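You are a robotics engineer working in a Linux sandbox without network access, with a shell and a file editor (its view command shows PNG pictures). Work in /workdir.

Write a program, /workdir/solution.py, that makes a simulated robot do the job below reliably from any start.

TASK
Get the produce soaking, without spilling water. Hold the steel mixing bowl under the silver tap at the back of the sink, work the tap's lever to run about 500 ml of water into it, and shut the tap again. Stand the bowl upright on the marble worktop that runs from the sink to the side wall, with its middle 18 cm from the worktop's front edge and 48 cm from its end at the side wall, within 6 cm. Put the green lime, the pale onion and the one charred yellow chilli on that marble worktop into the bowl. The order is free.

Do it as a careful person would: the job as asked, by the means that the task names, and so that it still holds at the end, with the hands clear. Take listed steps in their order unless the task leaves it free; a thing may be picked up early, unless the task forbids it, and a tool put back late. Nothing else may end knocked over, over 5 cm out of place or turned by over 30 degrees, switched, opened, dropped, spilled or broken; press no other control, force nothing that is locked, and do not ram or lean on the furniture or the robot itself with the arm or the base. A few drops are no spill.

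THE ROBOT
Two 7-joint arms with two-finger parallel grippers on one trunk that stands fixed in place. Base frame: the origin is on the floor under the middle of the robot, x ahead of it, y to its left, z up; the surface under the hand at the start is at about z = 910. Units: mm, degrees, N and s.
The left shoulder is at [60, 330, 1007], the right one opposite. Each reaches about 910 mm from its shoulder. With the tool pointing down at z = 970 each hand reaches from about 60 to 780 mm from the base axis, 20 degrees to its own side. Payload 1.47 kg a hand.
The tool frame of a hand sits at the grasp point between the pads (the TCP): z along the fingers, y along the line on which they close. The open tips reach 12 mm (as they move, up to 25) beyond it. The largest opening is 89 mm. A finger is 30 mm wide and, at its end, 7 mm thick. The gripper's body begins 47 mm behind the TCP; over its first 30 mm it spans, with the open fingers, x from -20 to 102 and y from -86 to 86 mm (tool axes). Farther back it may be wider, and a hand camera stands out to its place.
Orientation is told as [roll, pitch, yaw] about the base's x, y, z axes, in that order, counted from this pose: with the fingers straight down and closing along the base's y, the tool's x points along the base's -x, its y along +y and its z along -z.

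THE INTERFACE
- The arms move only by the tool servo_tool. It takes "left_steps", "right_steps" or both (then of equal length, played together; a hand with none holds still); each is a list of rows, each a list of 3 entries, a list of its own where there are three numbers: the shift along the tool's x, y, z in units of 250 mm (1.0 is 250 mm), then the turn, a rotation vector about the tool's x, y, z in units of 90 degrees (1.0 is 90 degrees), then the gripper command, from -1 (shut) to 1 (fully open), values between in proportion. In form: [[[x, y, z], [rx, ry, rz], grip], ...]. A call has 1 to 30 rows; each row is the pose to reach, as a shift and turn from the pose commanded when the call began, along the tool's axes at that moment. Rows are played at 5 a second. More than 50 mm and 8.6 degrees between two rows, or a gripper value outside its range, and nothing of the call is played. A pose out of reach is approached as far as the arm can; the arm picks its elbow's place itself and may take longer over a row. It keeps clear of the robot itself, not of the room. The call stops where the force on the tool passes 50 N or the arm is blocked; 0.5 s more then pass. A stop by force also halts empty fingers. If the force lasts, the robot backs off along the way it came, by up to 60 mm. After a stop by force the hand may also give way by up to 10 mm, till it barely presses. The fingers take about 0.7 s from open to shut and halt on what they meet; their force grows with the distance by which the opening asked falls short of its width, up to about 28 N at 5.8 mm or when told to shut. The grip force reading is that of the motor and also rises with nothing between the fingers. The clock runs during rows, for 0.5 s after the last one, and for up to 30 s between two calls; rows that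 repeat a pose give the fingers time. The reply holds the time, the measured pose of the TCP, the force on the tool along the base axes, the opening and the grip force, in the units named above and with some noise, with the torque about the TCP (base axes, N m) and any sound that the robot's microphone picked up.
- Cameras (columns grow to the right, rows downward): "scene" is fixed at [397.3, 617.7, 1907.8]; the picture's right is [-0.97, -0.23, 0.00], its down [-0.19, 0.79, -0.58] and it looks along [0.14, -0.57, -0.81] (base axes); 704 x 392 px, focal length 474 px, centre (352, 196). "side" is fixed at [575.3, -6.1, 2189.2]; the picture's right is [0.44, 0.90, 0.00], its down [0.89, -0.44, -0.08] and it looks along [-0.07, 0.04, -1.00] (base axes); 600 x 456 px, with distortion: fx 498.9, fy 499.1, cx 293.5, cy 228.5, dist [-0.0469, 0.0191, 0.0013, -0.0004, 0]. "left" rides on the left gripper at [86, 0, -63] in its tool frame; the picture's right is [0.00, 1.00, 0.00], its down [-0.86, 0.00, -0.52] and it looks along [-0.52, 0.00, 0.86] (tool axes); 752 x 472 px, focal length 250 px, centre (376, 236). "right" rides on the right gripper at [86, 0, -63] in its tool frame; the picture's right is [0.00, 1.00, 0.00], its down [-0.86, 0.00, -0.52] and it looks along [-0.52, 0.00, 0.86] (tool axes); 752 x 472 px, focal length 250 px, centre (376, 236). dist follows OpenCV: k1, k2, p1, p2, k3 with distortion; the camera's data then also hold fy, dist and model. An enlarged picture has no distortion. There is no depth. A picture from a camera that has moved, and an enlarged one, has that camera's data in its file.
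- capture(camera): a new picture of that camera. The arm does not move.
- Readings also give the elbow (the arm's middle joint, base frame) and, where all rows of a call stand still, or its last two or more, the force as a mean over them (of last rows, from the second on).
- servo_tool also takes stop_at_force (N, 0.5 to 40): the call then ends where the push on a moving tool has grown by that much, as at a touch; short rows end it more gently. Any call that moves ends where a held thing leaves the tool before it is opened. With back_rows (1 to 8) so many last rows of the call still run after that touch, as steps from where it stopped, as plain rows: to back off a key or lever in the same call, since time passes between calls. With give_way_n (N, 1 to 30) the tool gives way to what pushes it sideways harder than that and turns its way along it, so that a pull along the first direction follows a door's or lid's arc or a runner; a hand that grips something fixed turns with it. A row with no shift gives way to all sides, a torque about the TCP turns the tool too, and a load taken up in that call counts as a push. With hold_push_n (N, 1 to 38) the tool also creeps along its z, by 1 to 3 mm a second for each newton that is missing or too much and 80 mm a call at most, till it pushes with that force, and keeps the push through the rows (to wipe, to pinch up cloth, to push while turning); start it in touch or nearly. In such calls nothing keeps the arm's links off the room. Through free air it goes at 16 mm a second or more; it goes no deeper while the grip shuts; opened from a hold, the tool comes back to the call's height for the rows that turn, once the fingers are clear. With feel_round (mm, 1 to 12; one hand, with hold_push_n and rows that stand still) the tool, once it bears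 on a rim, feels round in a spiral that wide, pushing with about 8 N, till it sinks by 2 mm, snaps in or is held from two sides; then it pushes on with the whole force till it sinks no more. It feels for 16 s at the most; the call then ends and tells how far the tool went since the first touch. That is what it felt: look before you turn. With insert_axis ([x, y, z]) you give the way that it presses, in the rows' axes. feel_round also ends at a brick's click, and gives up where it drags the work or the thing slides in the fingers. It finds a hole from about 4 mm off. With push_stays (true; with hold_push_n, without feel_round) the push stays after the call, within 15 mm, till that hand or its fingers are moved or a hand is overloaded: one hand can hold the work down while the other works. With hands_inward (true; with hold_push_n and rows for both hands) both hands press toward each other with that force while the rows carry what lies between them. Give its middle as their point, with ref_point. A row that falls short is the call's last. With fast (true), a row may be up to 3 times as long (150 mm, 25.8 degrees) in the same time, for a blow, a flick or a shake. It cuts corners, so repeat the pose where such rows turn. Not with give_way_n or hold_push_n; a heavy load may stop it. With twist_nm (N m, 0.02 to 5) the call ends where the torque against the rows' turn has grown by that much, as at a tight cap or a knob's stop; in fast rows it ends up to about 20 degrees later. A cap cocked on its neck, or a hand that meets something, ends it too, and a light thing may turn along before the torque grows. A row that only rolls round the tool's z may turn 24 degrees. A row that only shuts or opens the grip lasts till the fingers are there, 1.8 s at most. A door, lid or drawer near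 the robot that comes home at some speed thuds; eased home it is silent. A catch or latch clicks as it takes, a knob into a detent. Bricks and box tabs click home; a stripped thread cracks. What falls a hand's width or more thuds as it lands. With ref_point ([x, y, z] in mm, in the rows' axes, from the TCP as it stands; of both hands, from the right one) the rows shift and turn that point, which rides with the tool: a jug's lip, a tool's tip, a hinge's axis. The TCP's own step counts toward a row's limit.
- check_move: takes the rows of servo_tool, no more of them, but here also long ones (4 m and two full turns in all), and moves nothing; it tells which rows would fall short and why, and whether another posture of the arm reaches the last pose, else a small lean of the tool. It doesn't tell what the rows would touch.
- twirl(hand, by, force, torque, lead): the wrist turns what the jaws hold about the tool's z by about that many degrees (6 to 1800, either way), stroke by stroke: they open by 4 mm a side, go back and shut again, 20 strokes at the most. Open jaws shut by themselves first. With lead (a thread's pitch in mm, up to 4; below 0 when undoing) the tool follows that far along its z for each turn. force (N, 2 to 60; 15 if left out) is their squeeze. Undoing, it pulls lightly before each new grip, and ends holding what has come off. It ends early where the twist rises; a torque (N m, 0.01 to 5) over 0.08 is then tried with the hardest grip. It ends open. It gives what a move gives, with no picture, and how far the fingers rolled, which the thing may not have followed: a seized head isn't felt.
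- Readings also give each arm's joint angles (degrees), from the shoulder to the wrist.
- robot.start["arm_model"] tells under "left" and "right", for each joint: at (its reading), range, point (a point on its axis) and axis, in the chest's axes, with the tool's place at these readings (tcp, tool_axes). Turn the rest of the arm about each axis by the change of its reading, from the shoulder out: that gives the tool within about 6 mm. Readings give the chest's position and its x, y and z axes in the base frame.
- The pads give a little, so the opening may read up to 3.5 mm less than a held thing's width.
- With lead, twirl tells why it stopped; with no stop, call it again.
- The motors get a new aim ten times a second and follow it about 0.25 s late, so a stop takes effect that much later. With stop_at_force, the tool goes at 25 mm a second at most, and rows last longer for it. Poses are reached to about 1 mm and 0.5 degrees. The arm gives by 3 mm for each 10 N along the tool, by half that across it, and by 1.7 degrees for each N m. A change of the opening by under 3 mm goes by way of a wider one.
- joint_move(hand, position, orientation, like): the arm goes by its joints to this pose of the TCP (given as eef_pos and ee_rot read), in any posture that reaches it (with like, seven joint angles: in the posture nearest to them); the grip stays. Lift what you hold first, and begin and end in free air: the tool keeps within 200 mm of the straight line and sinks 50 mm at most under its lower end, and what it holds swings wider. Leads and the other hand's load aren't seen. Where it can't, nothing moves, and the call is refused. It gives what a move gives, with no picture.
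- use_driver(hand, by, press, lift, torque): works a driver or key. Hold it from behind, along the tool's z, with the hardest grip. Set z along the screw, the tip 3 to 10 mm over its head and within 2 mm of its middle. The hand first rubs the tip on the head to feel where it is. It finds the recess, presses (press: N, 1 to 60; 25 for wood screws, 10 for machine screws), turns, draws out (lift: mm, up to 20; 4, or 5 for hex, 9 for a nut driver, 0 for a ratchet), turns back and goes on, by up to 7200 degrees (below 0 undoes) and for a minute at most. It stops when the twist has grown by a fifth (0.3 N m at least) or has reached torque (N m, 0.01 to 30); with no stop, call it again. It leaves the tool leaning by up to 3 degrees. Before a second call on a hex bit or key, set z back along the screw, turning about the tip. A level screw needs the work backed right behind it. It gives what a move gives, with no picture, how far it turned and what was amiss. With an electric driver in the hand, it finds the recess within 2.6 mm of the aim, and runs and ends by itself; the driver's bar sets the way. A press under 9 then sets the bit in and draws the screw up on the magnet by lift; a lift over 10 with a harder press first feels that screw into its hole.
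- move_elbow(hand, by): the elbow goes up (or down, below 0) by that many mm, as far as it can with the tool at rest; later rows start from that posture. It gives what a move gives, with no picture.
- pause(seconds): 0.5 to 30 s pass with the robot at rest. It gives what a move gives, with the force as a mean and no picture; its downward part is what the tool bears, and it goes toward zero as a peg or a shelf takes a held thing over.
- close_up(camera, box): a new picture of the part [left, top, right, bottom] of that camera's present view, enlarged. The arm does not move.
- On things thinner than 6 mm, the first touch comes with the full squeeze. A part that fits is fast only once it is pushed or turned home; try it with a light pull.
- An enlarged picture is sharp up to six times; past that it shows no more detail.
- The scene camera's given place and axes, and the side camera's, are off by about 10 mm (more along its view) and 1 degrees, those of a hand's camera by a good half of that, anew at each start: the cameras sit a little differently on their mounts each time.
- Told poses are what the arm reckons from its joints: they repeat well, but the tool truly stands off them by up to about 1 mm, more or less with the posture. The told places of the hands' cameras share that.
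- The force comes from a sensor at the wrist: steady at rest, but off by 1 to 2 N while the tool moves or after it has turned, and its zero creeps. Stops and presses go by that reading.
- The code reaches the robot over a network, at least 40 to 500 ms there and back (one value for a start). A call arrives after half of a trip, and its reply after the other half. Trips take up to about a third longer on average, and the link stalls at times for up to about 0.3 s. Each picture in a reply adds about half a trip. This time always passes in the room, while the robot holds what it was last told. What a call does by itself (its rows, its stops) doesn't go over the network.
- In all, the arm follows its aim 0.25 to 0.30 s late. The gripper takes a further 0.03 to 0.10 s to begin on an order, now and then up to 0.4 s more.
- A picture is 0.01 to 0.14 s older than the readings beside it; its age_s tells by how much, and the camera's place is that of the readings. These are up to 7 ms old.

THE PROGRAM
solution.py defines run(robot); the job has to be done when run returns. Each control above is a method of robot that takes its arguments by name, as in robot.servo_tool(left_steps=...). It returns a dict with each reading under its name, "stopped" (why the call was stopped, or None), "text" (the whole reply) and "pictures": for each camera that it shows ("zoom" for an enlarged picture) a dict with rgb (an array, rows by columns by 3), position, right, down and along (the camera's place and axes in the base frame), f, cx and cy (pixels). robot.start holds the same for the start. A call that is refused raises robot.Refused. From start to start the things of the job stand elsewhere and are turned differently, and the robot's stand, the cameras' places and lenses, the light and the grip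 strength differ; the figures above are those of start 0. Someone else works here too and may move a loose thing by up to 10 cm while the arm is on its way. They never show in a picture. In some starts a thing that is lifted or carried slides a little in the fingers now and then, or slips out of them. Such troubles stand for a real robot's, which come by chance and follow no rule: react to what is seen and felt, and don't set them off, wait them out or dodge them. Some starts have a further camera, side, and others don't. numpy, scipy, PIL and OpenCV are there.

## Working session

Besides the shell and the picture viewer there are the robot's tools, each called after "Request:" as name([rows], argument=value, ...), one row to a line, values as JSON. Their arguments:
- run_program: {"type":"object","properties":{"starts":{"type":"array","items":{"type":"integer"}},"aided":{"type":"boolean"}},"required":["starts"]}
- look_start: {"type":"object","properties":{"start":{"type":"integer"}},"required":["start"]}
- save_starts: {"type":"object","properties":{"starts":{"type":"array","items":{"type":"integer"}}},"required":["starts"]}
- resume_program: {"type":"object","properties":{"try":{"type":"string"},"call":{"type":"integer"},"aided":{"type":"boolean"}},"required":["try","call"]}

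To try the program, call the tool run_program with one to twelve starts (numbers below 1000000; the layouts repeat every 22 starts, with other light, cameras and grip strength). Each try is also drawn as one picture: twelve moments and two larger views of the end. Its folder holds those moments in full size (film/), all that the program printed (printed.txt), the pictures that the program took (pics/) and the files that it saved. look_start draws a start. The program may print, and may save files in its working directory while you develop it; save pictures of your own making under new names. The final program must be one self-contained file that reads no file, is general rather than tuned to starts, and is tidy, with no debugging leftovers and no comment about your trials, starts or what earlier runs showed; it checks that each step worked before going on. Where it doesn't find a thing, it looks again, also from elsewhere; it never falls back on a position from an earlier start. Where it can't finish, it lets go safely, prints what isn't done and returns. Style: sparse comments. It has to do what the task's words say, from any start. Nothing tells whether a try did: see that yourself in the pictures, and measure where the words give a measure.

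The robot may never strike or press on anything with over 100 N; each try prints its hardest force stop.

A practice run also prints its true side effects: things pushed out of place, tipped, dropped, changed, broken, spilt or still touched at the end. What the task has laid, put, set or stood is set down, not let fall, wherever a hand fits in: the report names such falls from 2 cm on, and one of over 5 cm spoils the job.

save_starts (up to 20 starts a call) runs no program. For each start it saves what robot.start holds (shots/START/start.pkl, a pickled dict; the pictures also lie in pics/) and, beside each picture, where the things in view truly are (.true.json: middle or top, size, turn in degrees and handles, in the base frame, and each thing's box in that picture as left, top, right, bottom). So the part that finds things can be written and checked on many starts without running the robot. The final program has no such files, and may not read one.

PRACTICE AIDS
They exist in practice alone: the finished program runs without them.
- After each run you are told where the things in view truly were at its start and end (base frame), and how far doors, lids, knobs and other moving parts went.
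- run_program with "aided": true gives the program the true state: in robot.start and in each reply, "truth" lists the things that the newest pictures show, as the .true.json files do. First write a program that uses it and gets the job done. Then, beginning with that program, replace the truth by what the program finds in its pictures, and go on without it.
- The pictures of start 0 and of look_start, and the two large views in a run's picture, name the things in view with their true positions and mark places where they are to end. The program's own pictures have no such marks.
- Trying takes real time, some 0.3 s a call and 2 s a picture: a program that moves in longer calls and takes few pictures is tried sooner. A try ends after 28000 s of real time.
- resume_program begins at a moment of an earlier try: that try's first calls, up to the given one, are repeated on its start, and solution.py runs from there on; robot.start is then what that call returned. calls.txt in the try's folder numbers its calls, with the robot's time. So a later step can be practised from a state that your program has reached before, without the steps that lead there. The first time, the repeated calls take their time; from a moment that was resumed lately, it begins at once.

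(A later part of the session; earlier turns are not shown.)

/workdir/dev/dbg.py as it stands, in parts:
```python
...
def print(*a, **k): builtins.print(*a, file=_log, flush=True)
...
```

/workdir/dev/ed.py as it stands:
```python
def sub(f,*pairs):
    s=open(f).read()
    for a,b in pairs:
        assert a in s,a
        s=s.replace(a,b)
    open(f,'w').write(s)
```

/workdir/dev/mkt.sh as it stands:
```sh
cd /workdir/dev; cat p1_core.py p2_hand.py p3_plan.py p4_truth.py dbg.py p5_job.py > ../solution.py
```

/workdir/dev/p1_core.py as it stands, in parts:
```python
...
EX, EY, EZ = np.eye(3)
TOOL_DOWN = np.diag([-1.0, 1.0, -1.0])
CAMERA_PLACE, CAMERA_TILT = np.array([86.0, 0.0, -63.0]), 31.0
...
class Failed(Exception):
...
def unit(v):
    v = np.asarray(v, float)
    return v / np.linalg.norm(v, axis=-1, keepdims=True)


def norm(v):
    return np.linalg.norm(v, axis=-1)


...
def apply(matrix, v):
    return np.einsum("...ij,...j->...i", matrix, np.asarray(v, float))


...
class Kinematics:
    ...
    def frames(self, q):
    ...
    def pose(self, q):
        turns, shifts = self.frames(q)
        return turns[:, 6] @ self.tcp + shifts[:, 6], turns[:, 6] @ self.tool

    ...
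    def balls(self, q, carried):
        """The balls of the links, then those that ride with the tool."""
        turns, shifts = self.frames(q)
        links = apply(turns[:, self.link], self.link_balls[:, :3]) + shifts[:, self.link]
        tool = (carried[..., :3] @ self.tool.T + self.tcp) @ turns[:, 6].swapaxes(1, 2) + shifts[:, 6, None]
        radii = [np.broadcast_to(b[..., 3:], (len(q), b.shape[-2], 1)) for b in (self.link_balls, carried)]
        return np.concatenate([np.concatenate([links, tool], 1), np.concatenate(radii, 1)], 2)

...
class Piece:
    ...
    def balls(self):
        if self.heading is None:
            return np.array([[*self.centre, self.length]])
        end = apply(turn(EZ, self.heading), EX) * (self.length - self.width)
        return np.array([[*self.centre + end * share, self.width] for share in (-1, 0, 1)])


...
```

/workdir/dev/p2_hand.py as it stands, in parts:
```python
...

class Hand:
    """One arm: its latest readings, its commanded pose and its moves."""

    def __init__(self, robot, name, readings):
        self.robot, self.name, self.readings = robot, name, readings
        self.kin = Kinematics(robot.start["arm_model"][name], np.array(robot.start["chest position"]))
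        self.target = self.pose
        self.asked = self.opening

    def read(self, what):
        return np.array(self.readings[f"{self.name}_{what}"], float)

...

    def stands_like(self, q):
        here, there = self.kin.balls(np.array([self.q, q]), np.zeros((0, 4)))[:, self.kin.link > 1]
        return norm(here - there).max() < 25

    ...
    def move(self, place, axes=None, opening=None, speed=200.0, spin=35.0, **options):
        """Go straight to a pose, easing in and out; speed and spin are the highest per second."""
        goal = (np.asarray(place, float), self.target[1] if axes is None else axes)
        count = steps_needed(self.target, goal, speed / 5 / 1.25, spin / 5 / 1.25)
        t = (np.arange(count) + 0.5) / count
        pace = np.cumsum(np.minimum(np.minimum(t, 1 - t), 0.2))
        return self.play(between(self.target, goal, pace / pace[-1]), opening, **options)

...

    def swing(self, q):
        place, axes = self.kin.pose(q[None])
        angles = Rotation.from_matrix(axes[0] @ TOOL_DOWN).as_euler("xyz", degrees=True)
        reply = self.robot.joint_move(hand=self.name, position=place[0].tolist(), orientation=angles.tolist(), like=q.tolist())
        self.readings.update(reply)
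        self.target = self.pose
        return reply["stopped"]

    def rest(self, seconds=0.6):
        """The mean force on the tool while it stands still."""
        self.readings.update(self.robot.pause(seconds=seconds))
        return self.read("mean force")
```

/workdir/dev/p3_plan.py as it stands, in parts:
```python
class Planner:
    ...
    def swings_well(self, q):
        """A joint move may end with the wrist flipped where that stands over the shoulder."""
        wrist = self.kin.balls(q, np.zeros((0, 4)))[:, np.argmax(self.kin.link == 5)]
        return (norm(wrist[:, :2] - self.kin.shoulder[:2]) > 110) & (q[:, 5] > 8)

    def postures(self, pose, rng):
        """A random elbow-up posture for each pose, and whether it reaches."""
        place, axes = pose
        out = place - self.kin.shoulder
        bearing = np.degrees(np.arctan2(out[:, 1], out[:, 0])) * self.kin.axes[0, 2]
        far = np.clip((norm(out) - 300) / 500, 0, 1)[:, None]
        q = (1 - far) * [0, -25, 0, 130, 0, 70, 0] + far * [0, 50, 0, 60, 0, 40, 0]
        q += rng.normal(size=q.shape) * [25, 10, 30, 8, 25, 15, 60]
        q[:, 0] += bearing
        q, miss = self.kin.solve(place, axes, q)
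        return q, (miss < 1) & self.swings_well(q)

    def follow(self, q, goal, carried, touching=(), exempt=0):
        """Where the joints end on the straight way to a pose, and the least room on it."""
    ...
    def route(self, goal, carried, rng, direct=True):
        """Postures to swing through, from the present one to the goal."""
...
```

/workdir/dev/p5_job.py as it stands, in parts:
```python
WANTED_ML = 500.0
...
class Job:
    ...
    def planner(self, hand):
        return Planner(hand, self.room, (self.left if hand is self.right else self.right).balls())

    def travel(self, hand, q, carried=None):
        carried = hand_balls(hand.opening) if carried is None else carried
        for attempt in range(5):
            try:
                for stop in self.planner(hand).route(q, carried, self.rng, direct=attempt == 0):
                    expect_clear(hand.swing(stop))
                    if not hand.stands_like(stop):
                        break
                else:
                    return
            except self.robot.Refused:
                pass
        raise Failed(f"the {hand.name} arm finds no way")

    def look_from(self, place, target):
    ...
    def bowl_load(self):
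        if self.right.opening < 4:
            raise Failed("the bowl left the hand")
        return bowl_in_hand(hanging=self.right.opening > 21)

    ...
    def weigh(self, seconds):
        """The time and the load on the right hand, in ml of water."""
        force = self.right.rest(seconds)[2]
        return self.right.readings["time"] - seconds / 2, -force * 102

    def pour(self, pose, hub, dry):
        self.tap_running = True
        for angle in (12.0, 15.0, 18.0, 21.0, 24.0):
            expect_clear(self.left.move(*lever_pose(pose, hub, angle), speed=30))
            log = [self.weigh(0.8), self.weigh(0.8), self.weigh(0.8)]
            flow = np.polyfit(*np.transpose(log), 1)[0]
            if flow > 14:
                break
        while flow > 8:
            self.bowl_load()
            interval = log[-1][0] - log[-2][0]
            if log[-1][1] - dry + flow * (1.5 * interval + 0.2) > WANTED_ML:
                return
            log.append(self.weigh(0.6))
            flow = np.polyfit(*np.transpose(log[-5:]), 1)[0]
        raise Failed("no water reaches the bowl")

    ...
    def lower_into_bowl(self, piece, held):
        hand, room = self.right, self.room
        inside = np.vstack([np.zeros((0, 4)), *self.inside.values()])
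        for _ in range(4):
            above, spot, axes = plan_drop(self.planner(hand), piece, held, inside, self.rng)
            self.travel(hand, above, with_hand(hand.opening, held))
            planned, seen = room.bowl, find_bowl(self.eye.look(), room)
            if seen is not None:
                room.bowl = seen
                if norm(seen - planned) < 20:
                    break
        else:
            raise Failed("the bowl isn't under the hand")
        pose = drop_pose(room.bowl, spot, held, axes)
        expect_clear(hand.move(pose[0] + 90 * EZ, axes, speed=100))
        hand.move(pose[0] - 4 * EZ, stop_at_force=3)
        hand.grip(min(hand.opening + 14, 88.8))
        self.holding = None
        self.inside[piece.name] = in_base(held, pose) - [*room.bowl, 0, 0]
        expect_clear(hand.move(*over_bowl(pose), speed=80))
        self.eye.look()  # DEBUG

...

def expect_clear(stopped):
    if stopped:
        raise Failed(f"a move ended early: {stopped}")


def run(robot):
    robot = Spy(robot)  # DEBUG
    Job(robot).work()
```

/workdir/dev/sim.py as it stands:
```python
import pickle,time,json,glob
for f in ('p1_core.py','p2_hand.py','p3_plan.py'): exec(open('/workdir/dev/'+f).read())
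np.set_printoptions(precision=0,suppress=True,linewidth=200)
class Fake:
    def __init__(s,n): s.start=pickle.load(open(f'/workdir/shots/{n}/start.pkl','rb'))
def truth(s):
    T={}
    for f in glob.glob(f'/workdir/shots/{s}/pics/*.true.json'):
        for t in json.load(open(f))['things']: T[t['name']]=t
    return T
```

```bash
cd /workdir; grep -E "TROUBLE|WATER|leant|REFUSED|dq [2-9][0-9]|dq 1[0-9][0-9]" runs/015*/log.txt | cut -c1-250
```

```text
runs/015_start10/log.txt:WATER 494.7
runs/015_start10/log.txt: #75 joint r t179.8 p [ 408 -243 1275] F [-0.6, 0.0, 0.3] T [-0.01, -0.02, -0.02] o 43.7 0.1 q [  5 -46   7 121   0  63   5] dq 29
runs/015_start11/log.txt:WATER 521.22
runs/015_start12/log.txt: #2 joint r t8.0 p [ 408 -194 1276] F [-0.7, 2.3, 1.0] T [-0.26, 0.02, -0.24] o 88.8 0.1 q [ 17 -42   8 119  -9  64  21] dq 32
runs/015_start12/log.txt:WATER 499.80000000000007
runs/015_start15/log.txt: #2 joint r t8.4 p [ 311 -226 1277] F [0.2, -1.0, 0.0] T [0.14, 0.06, 0.11] o 88.8 0.1 q [  21  -27   13   91  163  -80 -151] dq 162
runs/015_start15/log.txt: #10 joint r t22.3 p [ 211 -424 1154] F [0.4, -0.4, 0.0] T [0.07, 0.08, 0.07] o 88.8 0.1 q [ -51  -54  -20  135 -150  -74  118] dq 151
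runs/015_start15/log.txt: #11 joint_move REFUSED it found no way there; nothing moved
runs/015_start15/log.txt: #12 joint r t29.7 p [ 216 -404 1607] F [-0.3, -0.4, -0.2] T [-0.07, 0.04, 0.04] o 88.8 0.1 q [  24  -72   -7  124 -139   36   62] dq 60 the right forearm leant on something, up to 62 N stopped (right hand): the arm was block
runs/015_start15/log.txt:TROUBLE a move ended early: stopped (right hand): the arm was blocked (forearm on something outside); the commanded pose is now the measured one
runs/015_start15/log.txt: #13 servo r t30.6 p [ 217 -403 1606] F [-0.16, -0.38, -0.18] T [-0.03, 0.03, 0.01] o 88.8 0.1 q [  24  -72   -7  125 -140   36   63] the right forearm leant on something, up to 6 N
runs/015_start15/log.txt: #14 joint r t34.4 p [ 333 -220 1301] F [0.4, -0.6, -0.1] T [0.1, 0.07, 0.08] o 88.8 0.1 q [ -4 -52  15 113   5  81   7] dq 0 the right forearm leant on something, up to 6 N
runs/015_start15/log.txt: #20 joint r t42.0 p [ 199 -411 1180] F [0.4, -0.2, -0.1] T [0.04, 0.08, 0.03] o 88.8 0.1 q [ -55  -57  -16  131 -150  -78  125] dq 158
runs/015_start15/log.txt: #21 joint_move REFUSED it found no way there; nothing moved
runs/015_start15/log.txt: #22 joint r t46.8 p [ 182 -173 1574] F [0.1, -0.8, 0.0] T [-0.08, 0.02, 0.07] o 88.8 0.1 q [  11  -70   23  124 -102   42   65] dq 26
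runs/015_start15/log.txt:WATER 499.80000000000007
runs/015_start15/log.txt: #90 joint r t199.0 p [ 344 -222 1270] F [0.0, 0.1, -0.3] T [-0.02, -0.01, -0.01] o 63.2 0.1 q [ 45 -48  -3 117 -27  84  36] dq 60
runs/015_start15/log.txt: #112 joint r t237.1 p [ 315 -210 1278] F [0.4, 0.0, -0.3] T [0.02, 0.03, 0.0] o 45.2 0.1 q [  19  -24   16   89  163  -81 -155] dq 158
runs/015_start15/log.txt: #134 joint r t277.5 p [ 343 -232 1276] F [0.4, -0.1, -0.2] T [0.01, 0.07, 0.01] o 86.0 0.1 q [  17  -20   11   84  167  -82 -156] dq 161
runs/015_start16/log.txt: #2 joint r t8.1 p [ 408 -193 1276] F [-0.1, -0.1, 0.3] T [0.05, -0.02, -0.02] o 88.7 0.0 q [ 17 -42   8 118 -10  64  21] dq 33
runs/015_start16/log.txt:WATER 490.62000000000006
runs/015_start2/log.txt:TROUBLE the bowl isn't where it was
runs/015_start2/log.txt:WATER 503.88
runs/015_start3/log.txt:TROUBLE the bowl isn't where it was
runs/015_start3/log.txt:WATER 529.3799999999999
runs/015_start4/log.txt:WATER 523.26
runs/015_start5/log.txt: #2 joint r t12.4 p [ 408 -292 1276] F [0.1, 0.4, 0.6] T [-0.06, 0.08, -0.04] o 88.8 0.1 q [ -58  -26   31   87 -147  -78  154] dq 149
runs/015_start5/log.txt: #3 joint r t14.8 p [ 471 -263 1499] F [0.1, 0.2, 0.2] T [0.01, 0.04, -0.02] o 88.8 0.1 q [ -63  -46   27   91 -127  -29  158] dq 86
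runs/015_start5/log.txt:TROUBLE the bowl isn't where it was
runs/015_start5/log.txt:WATER 525.3
runs/015_start5/log.txt: #86 joint r t223.4 p [ 408 -291 1276] F [0.1, 0.3, 0.4] T [-0.04, 0.05, -0.04] o 44.1 0.0 q [ -63  -28   33   86 -145  -79  155] dq 146
runs/015_start5/log.txt: #87 joint r t227.1 p [ 506 -337 1513] F [-0.4, 0.4, 0.2] T [0.02, 0.05, -0.03] o 44.1 0.0 q [ -3 -32   4 107 -82  22  75] dq 22
runs/015_start6/log.txt:TROUBLE the bowl isn't where it was
runs/015_start6/log.txt:WATER 502.85999999999996
runs/015_start6/log.txt: #132 joint r t255.3 p [ 409 -246 1278] F [-0.1, 0.2, 0.6] T [-0.05, 0.06, -0.03] o 86.7 0.1 q [ 21 -46  -1 121 -11  64  12] dq 29
runs/015_start7/log.txt: #2 joint r t10.3 p [ 408 -293 1275] F [0.9, 0.3, 0.2] T [-0.03, 0.08, 0.02] o 88.8 0.1 q [ -60  -27   31   87 -146  -78  153] dq 148
runs/015_start7/log.txt:WATER 483.47999999999996
runs/015_start7/log.txt: #99 joint r t221.1 p [ 409 -292 1276] F [0.3, 0.1, 0.1] T [-0.04, 0.03, 0.01] o 60.5 0.0 q [ -77  -33   35   88 -135  -84  145] dq 151
runs/015_start7/log.txt: #120 joint r t257.5 p [ 408 -292 1276] F [0.4, -0.1, -0.2] T [0.02, 0.02, 0.03] o 86.7 0.1 q [  7 -48   0 122  -2  64   3] dq 24
runs/015_start8/log.txt: #2 joint r t10.8 p [ 408 -294 1276] F [-0.6, -0.4, -0.8] T [0.06, -0.15, 0.04] o 88.8 0.1 q [ -57  -26   31   86 -148  -78  154] dq 149
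runs/015_start8/log.txt: #3 joint r t13.2 p [ 473 -262 1499] F [0.0, -0.2, -0.5] T [-0.04, -0.09, 0.05] o 88.8 0.0 q [ -62  -45   28   90 -128  -28  159] dq 86
runs/015_start8/log.txt:WATER 547.74
```

```bash
cd /workdir/dev && cat > t12.py <<'E'
exec(open('sim.py').read())
import re
r=Fake(0);K={'r':Hand(r,'right',dict(r.start)).kin,'l':Hand(r,'left',dict(r.start)).kin}
rows=[]
for f in sorted(glob.glob('../runs/01[2-5]*/log.txt')+glob.glob('../runs/01[2-4]*/printed.txt')):
    prev={};like=None
    for l in open(f):
        if l.startswith('view'): like=np.array(l.split('[')[-1].strip(' ]\n').split(),float)
        m=re.match(r' #(\d+) (\w+) ([lr]) .* q \[([^]]*)\](?: dq (\d+))?',l)
        if not m: continue
        q=np.array(m[4].split(),float);k=K[m[3]]
        if m[5]:
            T,S=k.frames(q[None]); P=apply(T[0],k.points)+S[0]; w=k.balls(q[None],np.zeros((0,4)))[0,np.argmax(k.link==5),:3]-k.shoulder-[0,0,112]
            rows.append((np.degrees(np.arctan2(norm(w[:2]),w[2])),int(m[5]),f.split('/')[2],m[1],m[3],norm(w),prev.get(m[3]),like,q)); like=None
        prev[m[3]]=q
rows.sort(key=lambda r:r[0])
a=np.array([(r[0],r[1]) for r in rows])
for lo in range(0,90,3):
    s=a[(a[:,0]>=lo)&(a[:,0]<lo+3),1]
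    if len(s): print(lo,len(s),(s>20).sum(),(s>100).sum(),np.median(s))
for r in rows:
    if 13<r[0]<19 and r[7] is not None and r[2]>'015_start4': print(round(r[0],1),r[1],*r[2:4],round(r[5]),*r[6:])
E
python3 t12.py; grep -A12 "drop chilli" ../runs/015_start10/log.txt | cut -c1-220
```

```text
3 4 4 0 61.0
6 1 0 0 0.0
9 7 1 0 0.0
12 2 0 0 0.0
15 10 4 1 1.5
18 19 4 3 0.0
21 19 6 5 1.0
24 53 8 4 0.0
27 60 5 2 0.0
30 33 8 7 1.0
33 12 1 1 0.0
36 12 0 0 0.0
39 8 0 0 1.0
42 15 1 1 0.0
45 19 0 0 0.0
48 19 0 0 2.0
51 16 0 0 0.5
54 30 0 0 1.0
57 35 0 0 5.0
60 48 0 0 1.0
63 42 0 0 1.0
66 12 0 0 2.5
69 10 0 0 1.5
72 10 0 0 1.0
75 6 0 0 2.5
78 3 0 0 1.0
81 15 0 0 1.0
84 4 0 0 1.0
drop chilli 20 [ -0.2 -37.2   0. ] 1 -5 0 [  1.6   7.9  23.7  83.2  -1.   94.1 -76.3]
 #67 joint r t164.7 p [ 508 -458 1115] F [-0.6, 0.1, 0.0] T [0.0, -0.07, 0.02] o 30.0 25.6 q [ -27   -9   14  105   -7   76 -103] dq 0
   TRUTH 67 roasted chilli [510.0, -461.0, 1097.0] tilt 12 now None
 #68 joint r t166.2 p [ 506 -131 1113] F [-0.3, 0.1, -0.6] T [-0.01, -0.05, 0.03] o 29.2 23.2 q [  2   8  24  83  -1  94 -76] dq 0
   TRUTH 68 roasted chilli [504.0, -129.0, 1095.0] tilt 33 now None
 #69 capture right
 #70 servo r t168.2 p [ 508 -134 1050] F [-0.4, -0.2, -0.2] T [0.03, -0.06, 0.02] o 29.2 23.8 q [  1   6  23  96   0  83 -77]
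   TRUTH 70 roasted chilli [506.0, -133.0, 1031.0] tilt 32 now None
 #71 servo r t172.5 p [ 508 -134  972] F [0.0, 0.3, -0.4] T [-0.04, 0.0, 0.0] o 29.2 23.5 q [  1   8  23 107  -1  71 -77] stopped in row 3 (right hand): the force on the tool changed by as much as was asked; the commande
   TRUTH 71 roasted chilli [507.0, -133.0, 955.0] tilt 31 now None
 #72 servo r t173.6 p [ 507 -135  973] F [-0.04, 0.28, -0.2] T [-0.04, -0.02, 0.0] o 43.7 0.1 q [  1   8  23 107  -1  71 -77]
   TRUTH 72 roasted chilli [501.0, -124.0, 926.0] tilt 15 now None
 #73 servo r t176.8 p [ 506 -133 1115] F [0.4, 0.2, -0.4] T [-0.04, 0.06, 0.0] o 43.7 0.1 q [  2   8  23  83  -1  94 -77]
```

```bash
cd /workdir; for s in 8 7 11; do grep -v TRUTH runs/015_start$s/log.txt | grep -B17 WATER  | sed -e 's/ T \[[^]]*\]//' -e 's/ q \[.*//' -e 's/ p \[[^]]*\]//' | cut -c1-120; done; grep -h "o 1[0-9]\.[0-9] [0-9.]* " runs/01[45]*/{log,printed}.txt | grep "pause" | awk '{for(i=1;i<NF;i++) if($i=="o") print $(i+1),$(i+2)}' | sort -n | awk 'NR%25==0' | tr '\n' ';'
```

```text
 #33 pause r t84.9 F [-0.12, 0.19, -3.19] o 12.8 23.8
 #34 servo l t86.5 F [9.2, -0.4, 0.1] o 11.2 24.6
 #35 pause r t88.1 F [-0.17, -0.03, -3.72] o 12.8 23.8
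 #36 pause r t89.7 F [-0.19, 0.0, -4.12] o 12.8 24.1
 #37 pause r t91.2 F [-0.14, 0.05, -4.71] o 12.8 23.9
 #38 pause r t92.6 F [-0.08, 0.16, -5.04] o 12.8 23.5
 #39 pause r t94.0 F [-0.21, 0.29, -5.42] o 12.8 23.3
 #40 pause r t95.3 F [-0.19, 0.25, -5.71] o 13.2 22.9
 #41 pause r t96.7 F [-0.24, 0.16, -6.04] o 14.4 23.0
 #42 pause r t98.0 F [-0.15, 0.16, -6.23] o 14.8 22.7
 #43 pause r t99.4 F [-0.13, 0.04, -6.85] o 15.6 22.8
 #44 pause r t100.8 F [0.04, 0.03, -7.26] o 15.6 22.3
 #45 pause r t102.1 F [-0.02, 0.04, -7.28] o 15.6 22.3
 #46 pause r t103.5 F [-0.1, 0.09, -7.69] o 15.6 22.7
 #47 servo l t105.1 F [-23.5, 2.1, 1.2] o 11.2 25.0
 #48 pause r t107.9 F [-0.12, 0.17, -8.51] o 15.6 22.8
 #49 pause r t110.6 F [0.03, 0.04, -8.56] o 15.6 22.2
WATER 547.74
 #32 pause r t82.8 F [0.11, -0.13, -3.35] o 15.2 24.7
 #33 servo l t84.2 F [9.7, -2.1, 0.0] o 11.2 25.1
 #34 pause r t85.7 F [-0.07, 0.02, -3.74] o 15.2 24.3
 #35 pause r t87.1 F [-0.05, -0.05, -4.13] o 14.7 24.9
 #36 pause r t88.5 F [-0.05, -0.09, -4.54] o 14.7 24.9
 #37 pause r t89.7 F [-0.06, -0.11, -4.87] o 14.7 24.5
 #38 pause r t90.9 F [0.01, -0.1, -5.21] o 14.7 25.0
 #39 pause r t92.2 F [0.08, -0.14, -5.6] o 15.7 24.5
 #40 pause r t93.4 F [0.11, -0.11, -5.99] o 16.3 23.7
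 #41 pause r t94.6 F [0.11, -0.09, -6.33] o 17.3 23.8
 #42 pause r t95.9 F [0.1, -0.13, -6.61] o 17.6 23.1
 #43 pause r t97.1 F [0.12, -0.17, -6.96] o 17.6 23.7
 #44 pause r t98.3 F [0.11, -0.08, -7.31] o 17.6 23.6
 #45 pause r t99.5 F [0.13, -0.06, -7.7] o 17.6 23.4
 #46 servo l t101.0 F [-19.5, 0.2, 0.6] o 11.2 26.0
 #47 pause r t103.6 F [0.14, 0.03, -8.08] o 17.6 23.3
 #48 pause r t106.2 F [0.15, 0.06, -8.09] o 17.6 23.7
WATER 483.47999999999996
 #29 servo l t64.4 F [-0.25, 0.37, 0.09] o 11.2 27.7
 #30 pause r t67.0 F [0.38, -0.15, -3.22] o 17.2 24.8
 #31 servo l t68.4 F [10.8, 1.3, -0.3] o 11.2 27.6
 #32 pause r t69.7 F [0.55, -0.13, -3.47] o 17.2 24.5
 #33 pause r t71.1 F [0.51, -0.06, -3.67] o 17.2 25.0
 #34 pause r t72.4 F [0.51, -0.25, -3.84] o 17.2 25.1
 #35 servo l t73.2 F [10.8, 2.0, -0.1] o 11.2 27.7
 #36 pause r t74.6 F [0.55, 0.05, -4.66] o 17.2 25.0
 #37 pause r t76.0 F [0.5, 0.01, -5.19] o 17.2 24.9
 #38 pause r t77.3 F [0.46, 0.07, -5.84] o 17.2 25.1
 #39 pause r t78.4 F [0.31, 0.09, -6.33] o 17.6 24.8
 #40 pause r t79.6 F [0.22, 0.26, -6.58] o 18.0 24.8
 #41 pause r t80.7 F [0.24, 0.15, -6.97] o 18.0 25.0
 #42 pause r t81.9 F [0.38, 0.05, -7.48] o 18.0 24.4
 #43 servo l t83.3 F [-23.9, 2.6, 0.7] o 11.2 28.2
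 #44 pause r t85.9 F [0.39, 0.05, -8.36] o 18.0 24.5
 #45 pause r t88.4 F [0.56, -0.05, -8.33] o 18.0 24.5
WATER 521.22
12.8 23.5;13.6 27.3;14.4 27.1;14.8 20.1;15.2 22.9;15.7 24.5;17.2 25.1;17.7 19.3;
```

```bash
cd /workdir/dev && python3 - <<'E'
from ed import sub
sub('p3_plan.py',('''        wrist = self.kin.balls(q, np.zeros((0, 4)))[:, np.argmax(self.kin.link == 5)]
        return (norm(wrist[:, :2] - self.kin.shoulder[:2]) > 110) & (q[:, 5] > 8)
''','''        wrist = self.kin.balls(q, NOTHING)[:, np.argmax(self.kin.link == 5), :3] - self.kin.shoulder
        return (norm(wrist[:, :2]) > 0.8 * (wrist[:, 2] - 112)) & (q[:, 5] > 8)

    def staging(self, goal, carried, rng):
        """A posture fit for a joint move, from which the goal is reached in a straight line."""
        if self.swings_well(goal[None])[0]:
            return goal
        count, (place, axes) = 200, self.kin.pose(goal[None])
        shifts = unit((place - self.kin.shoulder) * [1, 1, 0]) * rng.uniform(0, 250, (count, 1)) + rng.normal(size=(count, 3)) * 50
        q, gap = self.follow(np.tile(goal, (count, 1)), (place + shifts, axes), carried)
        gap[~self.swings_well(q)] = -100
        i = np.argmax(np.minimum(gap, 35) - 0.02 * norm(shifts))
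        if gap[i] < 3:
            raise Failed(f"no clear way for the {self.hand.name} arm")
        return q[i]
'''),("return q, (miss < 1) & self.swings_well(q)\n","return q, (miss < 1) & (q[:, 5] > 8)\n"))
sub('p1_core.py',("TOOL_DOWN = ","NOTHING = np.zeros((0, 4))\nTOOL_DOWN = "))
sub('p2_hand.py',("np.zeros((0, 4))","NOTHING"))
sub('p5_job.py',("np.zeros((0, 4))","NOTHING"),('''        for attempt in range(5):
            try:
                for stop in self.planner(hand).route(q, carried, self.rng, direct=attempt == 0):
                    expect_clear(hand.swing(stop))
                    if not hand.stands_like(stop):
                        break
                else:
                    return
            except self.robot.Refused:
                pass
        raise Failed(f"the {hand.name} arm finds no way")
''','''        planner = self.planner(hand)
        for attempt in range(5):
            staging = planner.staging(q, carried, self.rng)
            if all(hand.swing(stop) for stop in planner.route(staging, carried, self.rng, direct=attempt == 0)):
                break
        else:
            raise Failed(f"the {hand.name} arm finds no way")
        if staging is not q:
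            expect_clear(hand.move(*hand.pose_at(q)))
'''),
('''        while flow > 8:
            self.bowl_load()
            interval = log[-1][0] - log[-2][0]
            if log[-1][1] - dry + flow * (1.5 * interval + 0.2) > WANTED_ML:
                return
            log.append(self.weigh(0.6))
            flow = np.polyfit(*np.transpose(log[-5:]), 1)[0]
''','''        closing = log[-1][0] - log[-2][0] - 0.8 + 0.3
        while np.polyfit(*np.transpose(log[-4:]), 1)[0] > 7:
            self.bowl_load()
            flow, offset = np.polyfit(*np.transpose(log[-8:]), 1)
            to_go = (WANTED_ML + dry - offset) / flow - self.right.readings["time"] - closing
            if to_go < (closing + 0.2) / 2:
                return
            log.append(self.weigh(0.8 if to_go > 2 * closing + 1 else max(to_go - closing + 0.3, 0.5)))
'''),
('''        hand.move(pose[0] - 4 * EZ, stop_at_force=3)
''','''        for push in (3, 7):
            if hand.pose[0][2] > pose[0][2] + 8:
                hand.move(pose[0] - 4 * EZ, stop_at_force=push)
'''))
s=open('p5_job.py').read()
i=s.index('def expect_clear'); j=s.index('def run(')
open('p5_job.py','w').write(s[:i]+s[j:])
sub('p2_hand.py',('''class Hand:''',s[i:j]+'class Hand:'),
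('''    def swing(self, q):
        place, axes = self.kin.pose(q[None])
        angles = Rotation.from_matrix(axes[0] @ TOOL_DOWN).as_euler("xyz", degrees=True)
        reply = self.robot.joint_move(hand=self.name, position=place[0].tolist(), orientation=angles.tolist(), like=q.tolist())
        self.readings.update(reply)
        self.target = self.pose
        return reply["stopped"]
''','''    def swing(self, q):
        """Go by the joints; returns whether the arm took that posture."""
        place, axes = self.pose_at(q)
        angles = Rotation.from_matrix(axes @ TOOL_DOWN).as_euler("xyz", degrees=True)
        try:
            reply = self.robot.joint_move(hand=self.name, position=place.tolist(), orientation=angles.tolist(), like=q.tolist())
        except self.robot.Refused:
            return False
        self.readings.update(reply)
        self.target = self.pose
        expect_clear(reply["stopped"])
        return self.stands_like(q)
'''),('''    def stands_like(''','''    def pose_at(self, q):
        place, axes = self.kin.pose(q[None])
        return place[0], axes[0]

    def stands_like('''))
E
sh mkt.sh
```

```text
(no output)
```

Request:
run_program(starts=[17,18,19,20,21,37,27,22], aided=true)

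```text
start 17: the program ran to its end; ended at 266 s after 127 calls; force stops 0; side effects: none; picture: runs/016_start17/film.png
truly, at the start (base frame, mm): steel mixing bowl middle [586.0, -80.0, 972.0], turned -90.0 degrees; sink unit worktop top [685.0, -270.0, 910.0], turned -90.0 degrees; roasted chilli middle [477.0, -372.0, 920.0], turned 87.0 degrees; lime middle [671.0, -466.0, 934.0]; onion middle [779.0, -274.0, 949.0], turned 155.0 degrees
truly, at the end (base frame, mm): steel mixing bowl middle [552.0, -91.0, 972.0], turned -78.0 degrees; sink unit worktop top [685.0, -270.0, 910.0], turned -90.0 degrees; roasted chilli middle [536.0, -59.0, 929.0], turned 104.0 degrees; lime middle [558.0, -131.0, 938.0]; onion middle [585.0, -79.0, 954.0], turned -160.0 degrees; sponge middle [580.0, 650.0, 926.0]
truly, parts that move: tap spout turns from 0 (shut) to 60 (open) degrees: 0 at the start, 0 to 0 on the way, 0 at the end; tap lever turns from 0 (shut) to 40 (open) degrees: 0 at the start, 0 to 11.9 on the way, -0 at the end; sink unit cupboard door turns from 0 (shut) to 94 (open) degrees: 0 at the start, 0 to 0 on the way, 0 at the end

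start 18: the program ran to its end; ended at 258 s after 125 calls; force stops 0; side effects: none; picture: runs/016_start18/film.png
truly, at the start (base frame, mm): steel mixing bowl middle [644.0, -125.0, 972.0], turned 0.0 degrees; sink unit worktop top [635.0, -319.0, 910.0], turned -90.0 degrees; roasted chilli middle [374.0, -372.0, 920.0], turned 50.0 degrees; lime middle [548.0, -389.0, 934.0]; onion middle [704.0, -480.0, 949.0], turned 173.0 degrees
truly, at the end (base frame, mm): steel mixing bowl middle [504.0, -137.0, 972.0], turned -14.0 degrees; sink unit worktop top [635.0, -319.0, 910.0], turned -90.0 degrees; lime middle [499.0, -96.0, 938.0]; onion middle [536.0, -146.0, 953.0], turned -9.0 degrees; sponge middle [530.0, 600.0, 926.0]
truly, parts that move: tap spout turns from 0 (shut) to 60 (open) degrees: 0 at the start, 0 to 0 on the way, 0 at the end; tap lever turns from 0 (shut) to 40 (open) degrees: 0 at the start, 0 to 12.7 on the way, -0 at the end

start 19: the program ran to its end; ended at 417 s after 234 calls; force stops 2, the hardest at 50 N; side effects: none; picture: runs/016_start19/film.png
truly, at the start (base frame, mm): steel mixing bowl middle [594.0, -80.0, 972.0], turned -90.0 degrees; sink unit worktop top [685.0, -270.0, 910.0], turned -90.0 degrees; roasted chilli middle [421.0, -476.0, 920.0], turned -76.0 degrees; lime middle [487.0, -273.0, 934.0]; onion middle [552.0, -369.0, 949.0], turned 51.0 degrees
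truly, at the end (base frame, mm): steel mixing bowl middle [695.0, 281.0, 802.0], turned -80.0 degrees; sink unit worktop top [685.0, -270.0, 910.0], turned -90.0 degrees; roasted chilli middle [420.0, -470.0, 920.0], turned -76.0 degrees; lime middle [487.0, -273.0, 934.0]; onion middle [552.0, -369.0, 949.0], turned 51.0 degrees; tap lever middle [925.0, 258.0, 982.0], turned to -0.0 degrees (shut 0.0, open 40.0); tap spout middle [847.0, 325.0, 1182.0], turned to -5.1 degrees (shut 0.0, open 60.0); plug middle [919.0, 508.0, 926.0], turned -90.0 degrees; dish soap middle [900.0, 660.0, 1022.0], turned -90.0 degrees; dish soap block middle [750.0, 655.0, 928.0], turned -90.0 degrees; soap dish middle [750.0, 655.0, 918.0], turned -90.0 degrees
truly, parts that move: tap spout turns from 0 (shut) to 60 (open) degrees: 0 at the start, -5.1 to 0 on the way, -5.1 at the end; tap lever turns from 0 (shut) to 40 (open) degrees: 0 at the start, 0 to 9.9 on the way, -0 at the end; sink unit cupboard door turns from 0 (shut) to 94 (open) degrees: 0 at the start, 0 to 0 on the way, 0 at the end

start 20: the program ran to its end; ended at 262 s after 128 calls; force stops 0; side effects: none; picture: runs/016_start20/film.png
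truly, at the start (base frame, mm): steel mixing bowl middle [483.0, -56.0, 972.0], turned 180.0 degrees; sink unit worktop top [685.0, -270.0, 910.0], turned -90.0 degrees; roasted chilli middle [498.0, -477.0, 920.0], turned 30.0 degrees; lime middle [573.0, -340.0, 934.0]; onion middle [829.0, -119.0, 949.0], turned 142.0 degrees
truly, at the end (base frame, mm): steel mixing bowl middle [559.0, -96.0, 972.0], turned 166.0 degrees; sink unit worktop top [685.0, -270.0, 910.0], turned -90.0 degrees; roasted chilli middle [567.0, -129.0, 926.0], turned 75.0 degrees; lime middle [518.0, -86.0, 938.0]; onion middle [579.0, -62.0, 956.0], turned 13.0 degrees; sponge middle [580.0, 650.0, 926.0]
truly, parts that move: tap spout turns from 0 (shut) to 60 (open) degrees: 0 at the start, 0 to 0 on the way, 0 at the end; tap lever turns from 0 (shut) to 40 (open) degrees: 0 at the start, 0 to 12.1 on the way, -0 at the end

start 21: the program ran to its end; ended at 244 s after 123 calls; force stops 0; side effects: none; picture: runs/016_start21/film.png
truly, at the start (base frame, mm): steel mixing bowl middle [469.0, 3.0, 972.0], turned 1.0 degrees; sink unit worktop top [585.0, -220.0, 910.0], turned -90.0 degrees; roasted chilli middle [333.0, -396.0, 920.0], turned 73.0 degrees; lime middle [481.0, -343.0, 934.0]; onion middle [604.0, -321.0, 949.0], turned -112.0 degrees
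truly, at the end (base frame, mm): steel mixing bowl middle [452.0, -44.0, 972.0], turned -4.0 degrees; sink unit worktop top [585.0, -220.0, 910.0], turned -90.0 degrees; roasted chilli middle [424.0, -23.0, 928.0], turned 131.0 degrees; lime middle [479.0, -78.0, 938.0]; onion middle [468.0, -9.0, 956.0], turned -61.0 degrees; tap spout middle [747.0, 368.0, 1182.0], turned to 0.0 degrees (shut 0.0, open 60.0); sponge middle [480.0, 700.0, 926.0]
truly, parts that move: tap spout turns from 0 (shut) to 60 (open) degrees: 0 at the start, 0 to 0 on the way, 0 at the end; tap lever turns from 0 (shut) to 40 (open) degrees: 0 at the start, 0 to 12 on the way, -0 at the end

start 37: the program ran to its end; ended at 247 s after 125 calls; force stops 0; side effects: none; picture: runs/016_start37/film.png
truly, at the start (base frame, mm): steel mixing bowl middle [408.0, -103.0, 972.0], turned 25.0 degrees; sink unit worktop top [535.0, -269.0, 910.0], turned -90.0 degrees; roasted chilli middle [361.0, -387.0, 920.0], turned 59.0 degrees; lime middle [248.0, -389.0, 934.0]; onion middle [652.0, -241.0, 949.0], turned -20.0 degrees; tap spout middle [697.0, 318.0, 1182.0], turned to 0.0 degrees (shut 0.0, open 60.0)
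truly, at the end (base frame, mm): steel mixing bowl middle [404.0, -97.0, 972.0], turned 25.0 degrees; sink unit worktop top [535.0, -269.0, 910.0], turned -90.0 degrees; lime middle [381.0, -134.0, 938.0]; onion middle [383.0, -69.0, 953.0], turned -57.0 degrees; sponge middle [430.0, 650.0, 926.0]; tap spout middle [697.0, 318.0, 1182.0], turned to 0.0 degrees (shut 0.0, open 60.0); dish soap block middle [600.0, 655.0, 928.0], turned -90.0 degrees; soap dish middle [600.0, 655.0, 918.0], turned -90.0 degrees
truly, parts that move: tap spout turns from 0 (shut) to 60 (open) degrees: 0 at the start, 0 to 0 on the way, 0 at the end; kitchen scale tare button slides from 0 (shut) to 2 (open) mm: -0 at the start, -0 to -0 on the way, -0 at the end; tap lever turns from 0 (shut) to 40 (open) degrees: 0 at the start, 0 to 13.3 on the way, -0 at the end

start 27: the program ran to its end; ended at 291 s after 134 calls; force stops 0; side effects: none; picture: runs/016_start27/film.png
truly, at the start (base frame, mm): steel mixing bowl middle [499.0, -125.0, 972.0], turned -99.0 degrees; sink unit worktop top [635.0, -320.0, 910.0], turned -90.0 degrees; roasted chilli middle [470.0, -509.0, 920.0], turned -58.0 degrees; lime middle [748.0, -337.0, 934.0]; onion middle [839.0, -293.0, 949.0], turned -15.0 degrees; tap spout middle [797.0, 268.0, 1182.0], turned to 0.0 degrees (shut 0.0, open 60.0)
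truly, at the end (base frame, mm): steel mixing bowl middle [509.0, -148.0, 972.0], turned -77.0 degrees; sink unit worktop top [635.0, -320.0, 910.0], turned -90.0 degrees; roasted chilli middle [482.0, -118.0, 924.0], turned 36.0 degrees; lime middle [543.0, -175.0, 938.0]; onion middle [478.0, -168.0, 954.0], turned 14.0 degrees; sponge middle [530.0, 600.0, 926.0]
truly, parts that move: tap spout turns from 0 (shut) to 60 (open) degrees: 0 at the start, 0 to 0 on the way, 0 at the end; tap lever turns from 0 (shut) to 40 (open) degrees: 0 at the start, 0 to 12.8 on the way, -0 at the end

start 22: the program ran to its end; ended at 245 s after 127 calls; force stops 0; side effects: none; picture: runs/016_start22/film.png
truly, at the start (base frame, mm): steel mixing bowl middle [541.0, -62.0, 972.0], turned 8.0 degrees; sink unit worktop top [585.0, -269.0, 910.0], turned -90.0 degrees; roasted chilli middle [355.0, -305.0, 920.0], turned 103.0 degrees; lime middle [686.0, -413.0, 934.0]; onion middle [708.0, -298.0, 949.0], turned 102.0 degrees; tap spout middle [747.0, 318.0, 1182.0], turned to 0.0 degrees (shut 0.0, open 60.0)
truly, at the end (base frame, mm): steel mixing bowl middle [460.0, -96.0, 972.0], turned 11.0 degrees; sink unit worktop top [585.0, -269.0, 910.0], turned -90.0 degrees; roasted chilli middle [426.0, -88.0, 928.0], turned 158.0 degrees; lime middle [474.0, -138.0, 938.0]; onion middle [485.0, -79.0, 953.0], turned -3.0 degrees; tap spout middle [747.0, 318.0, 1182.0], turned to 0.0 degrees (shut 0.0, open 60.0); dish soap block middle [650.0, 655.0, 928.0], turned -90.0 degrees; soap dish middle [650.0, 655.0, 918.0], turned -90.0 degrees
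truly, parts that move: tap spout turns from 0 (shut) to 60 (open) degrees: 0 at the start, 0 to 0 on the way, 0 at the end; tap lever turns from 0 (shut) to 40 (open) degrees: 0 at the start, 0 to 11.6 on the way, -0 at the end; sink unit cupboard door turns from 0 (shut) to 94 (open) degrees: 0 at the start, 0 to 0 on the way, 0 at the end
```

```bash
cd /workdir; grep -E "TROUBLE|WATER|leant|REFUSED|dq [2-9][0-9]|dq 1[0-9][0-9]" runs/016*/log.txt | cut -c1-250
```

```text
runs/016_start17/log.txt:WATER 507.96
runs/016_start18/log.txt:WATER 570.18
runs/016_start19/log.txt:WATER 501.8399999999999
runs/016_start19/log.txt: #55 joint l t103.8 p [ 901  276 1095] F [-1.1, 0.4, 1.6] T [-0.04, 0.02, -0.05] o 44.7 0.1 q [  9  69 -26  10   8  55  22] dq 111 stopped (left hand): the force on the tool passed its limit at 50 N (the readings are from aft
runs/016_start19/log.txt:TROUBLE a move ended early: stopped (left hand): the force on the tool passed its limit at 50 N (the readings are from after the stop); the commanded pose is now the measured one
runs/016_start19/log.txt:TROUBLE the hand can't reach into the bowl
runs/016_start19/log.txt:TROUBLE the hand can't reach into the bowl
runs/016_start19/log.txt:TROUBLE the hand can't reach into the bowl
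runs/016_start19/log.txt:TROUBLE the hand can't reach into the bowl
runs/016_start19/log.txt:TROUBLE the hand can't reach into the bowl
runs/016_start19/log.txt:TROUBLE the hand can't reach into the bowl
runs/016_start19/log.txt:TROUBLE the hand can't reach into the bowl
runs/016_start19/log.txt:TROUBLE the hand can't reach into the bowl
runs/016_start19/log.txt:TROUBLE the hand can't reach into the bowl
runs/016_start19/log.txt:TROUBLE the hand can't reach into the bowl
runs/016_start19/log.txt:TROUBLE the hand can't reach into the bowl
runs/016_start20/log.txt:WATER 541.6200000000001
runs/016_start21/log.txt:WATER 484.5
runs/016_start22/log.txt:WATER 478.37999999999994
runs/016_start27/log.txt:TROUBLE the bowl isn't where it was
runs/016_start27/log.txt:WATER 487.55999999999995
runs/016_start27/log.txt: #83 joint r t197.8 p [ 471 -144 1109] F [0.1, -0.6, -0.3] T [0.09, 0.02, -0.02] o 30.8 27.7 q [-10  -1  33  94   2  91   5] dq 21
runs/016_start37/log.txt:WATER 511.0199999999999
```

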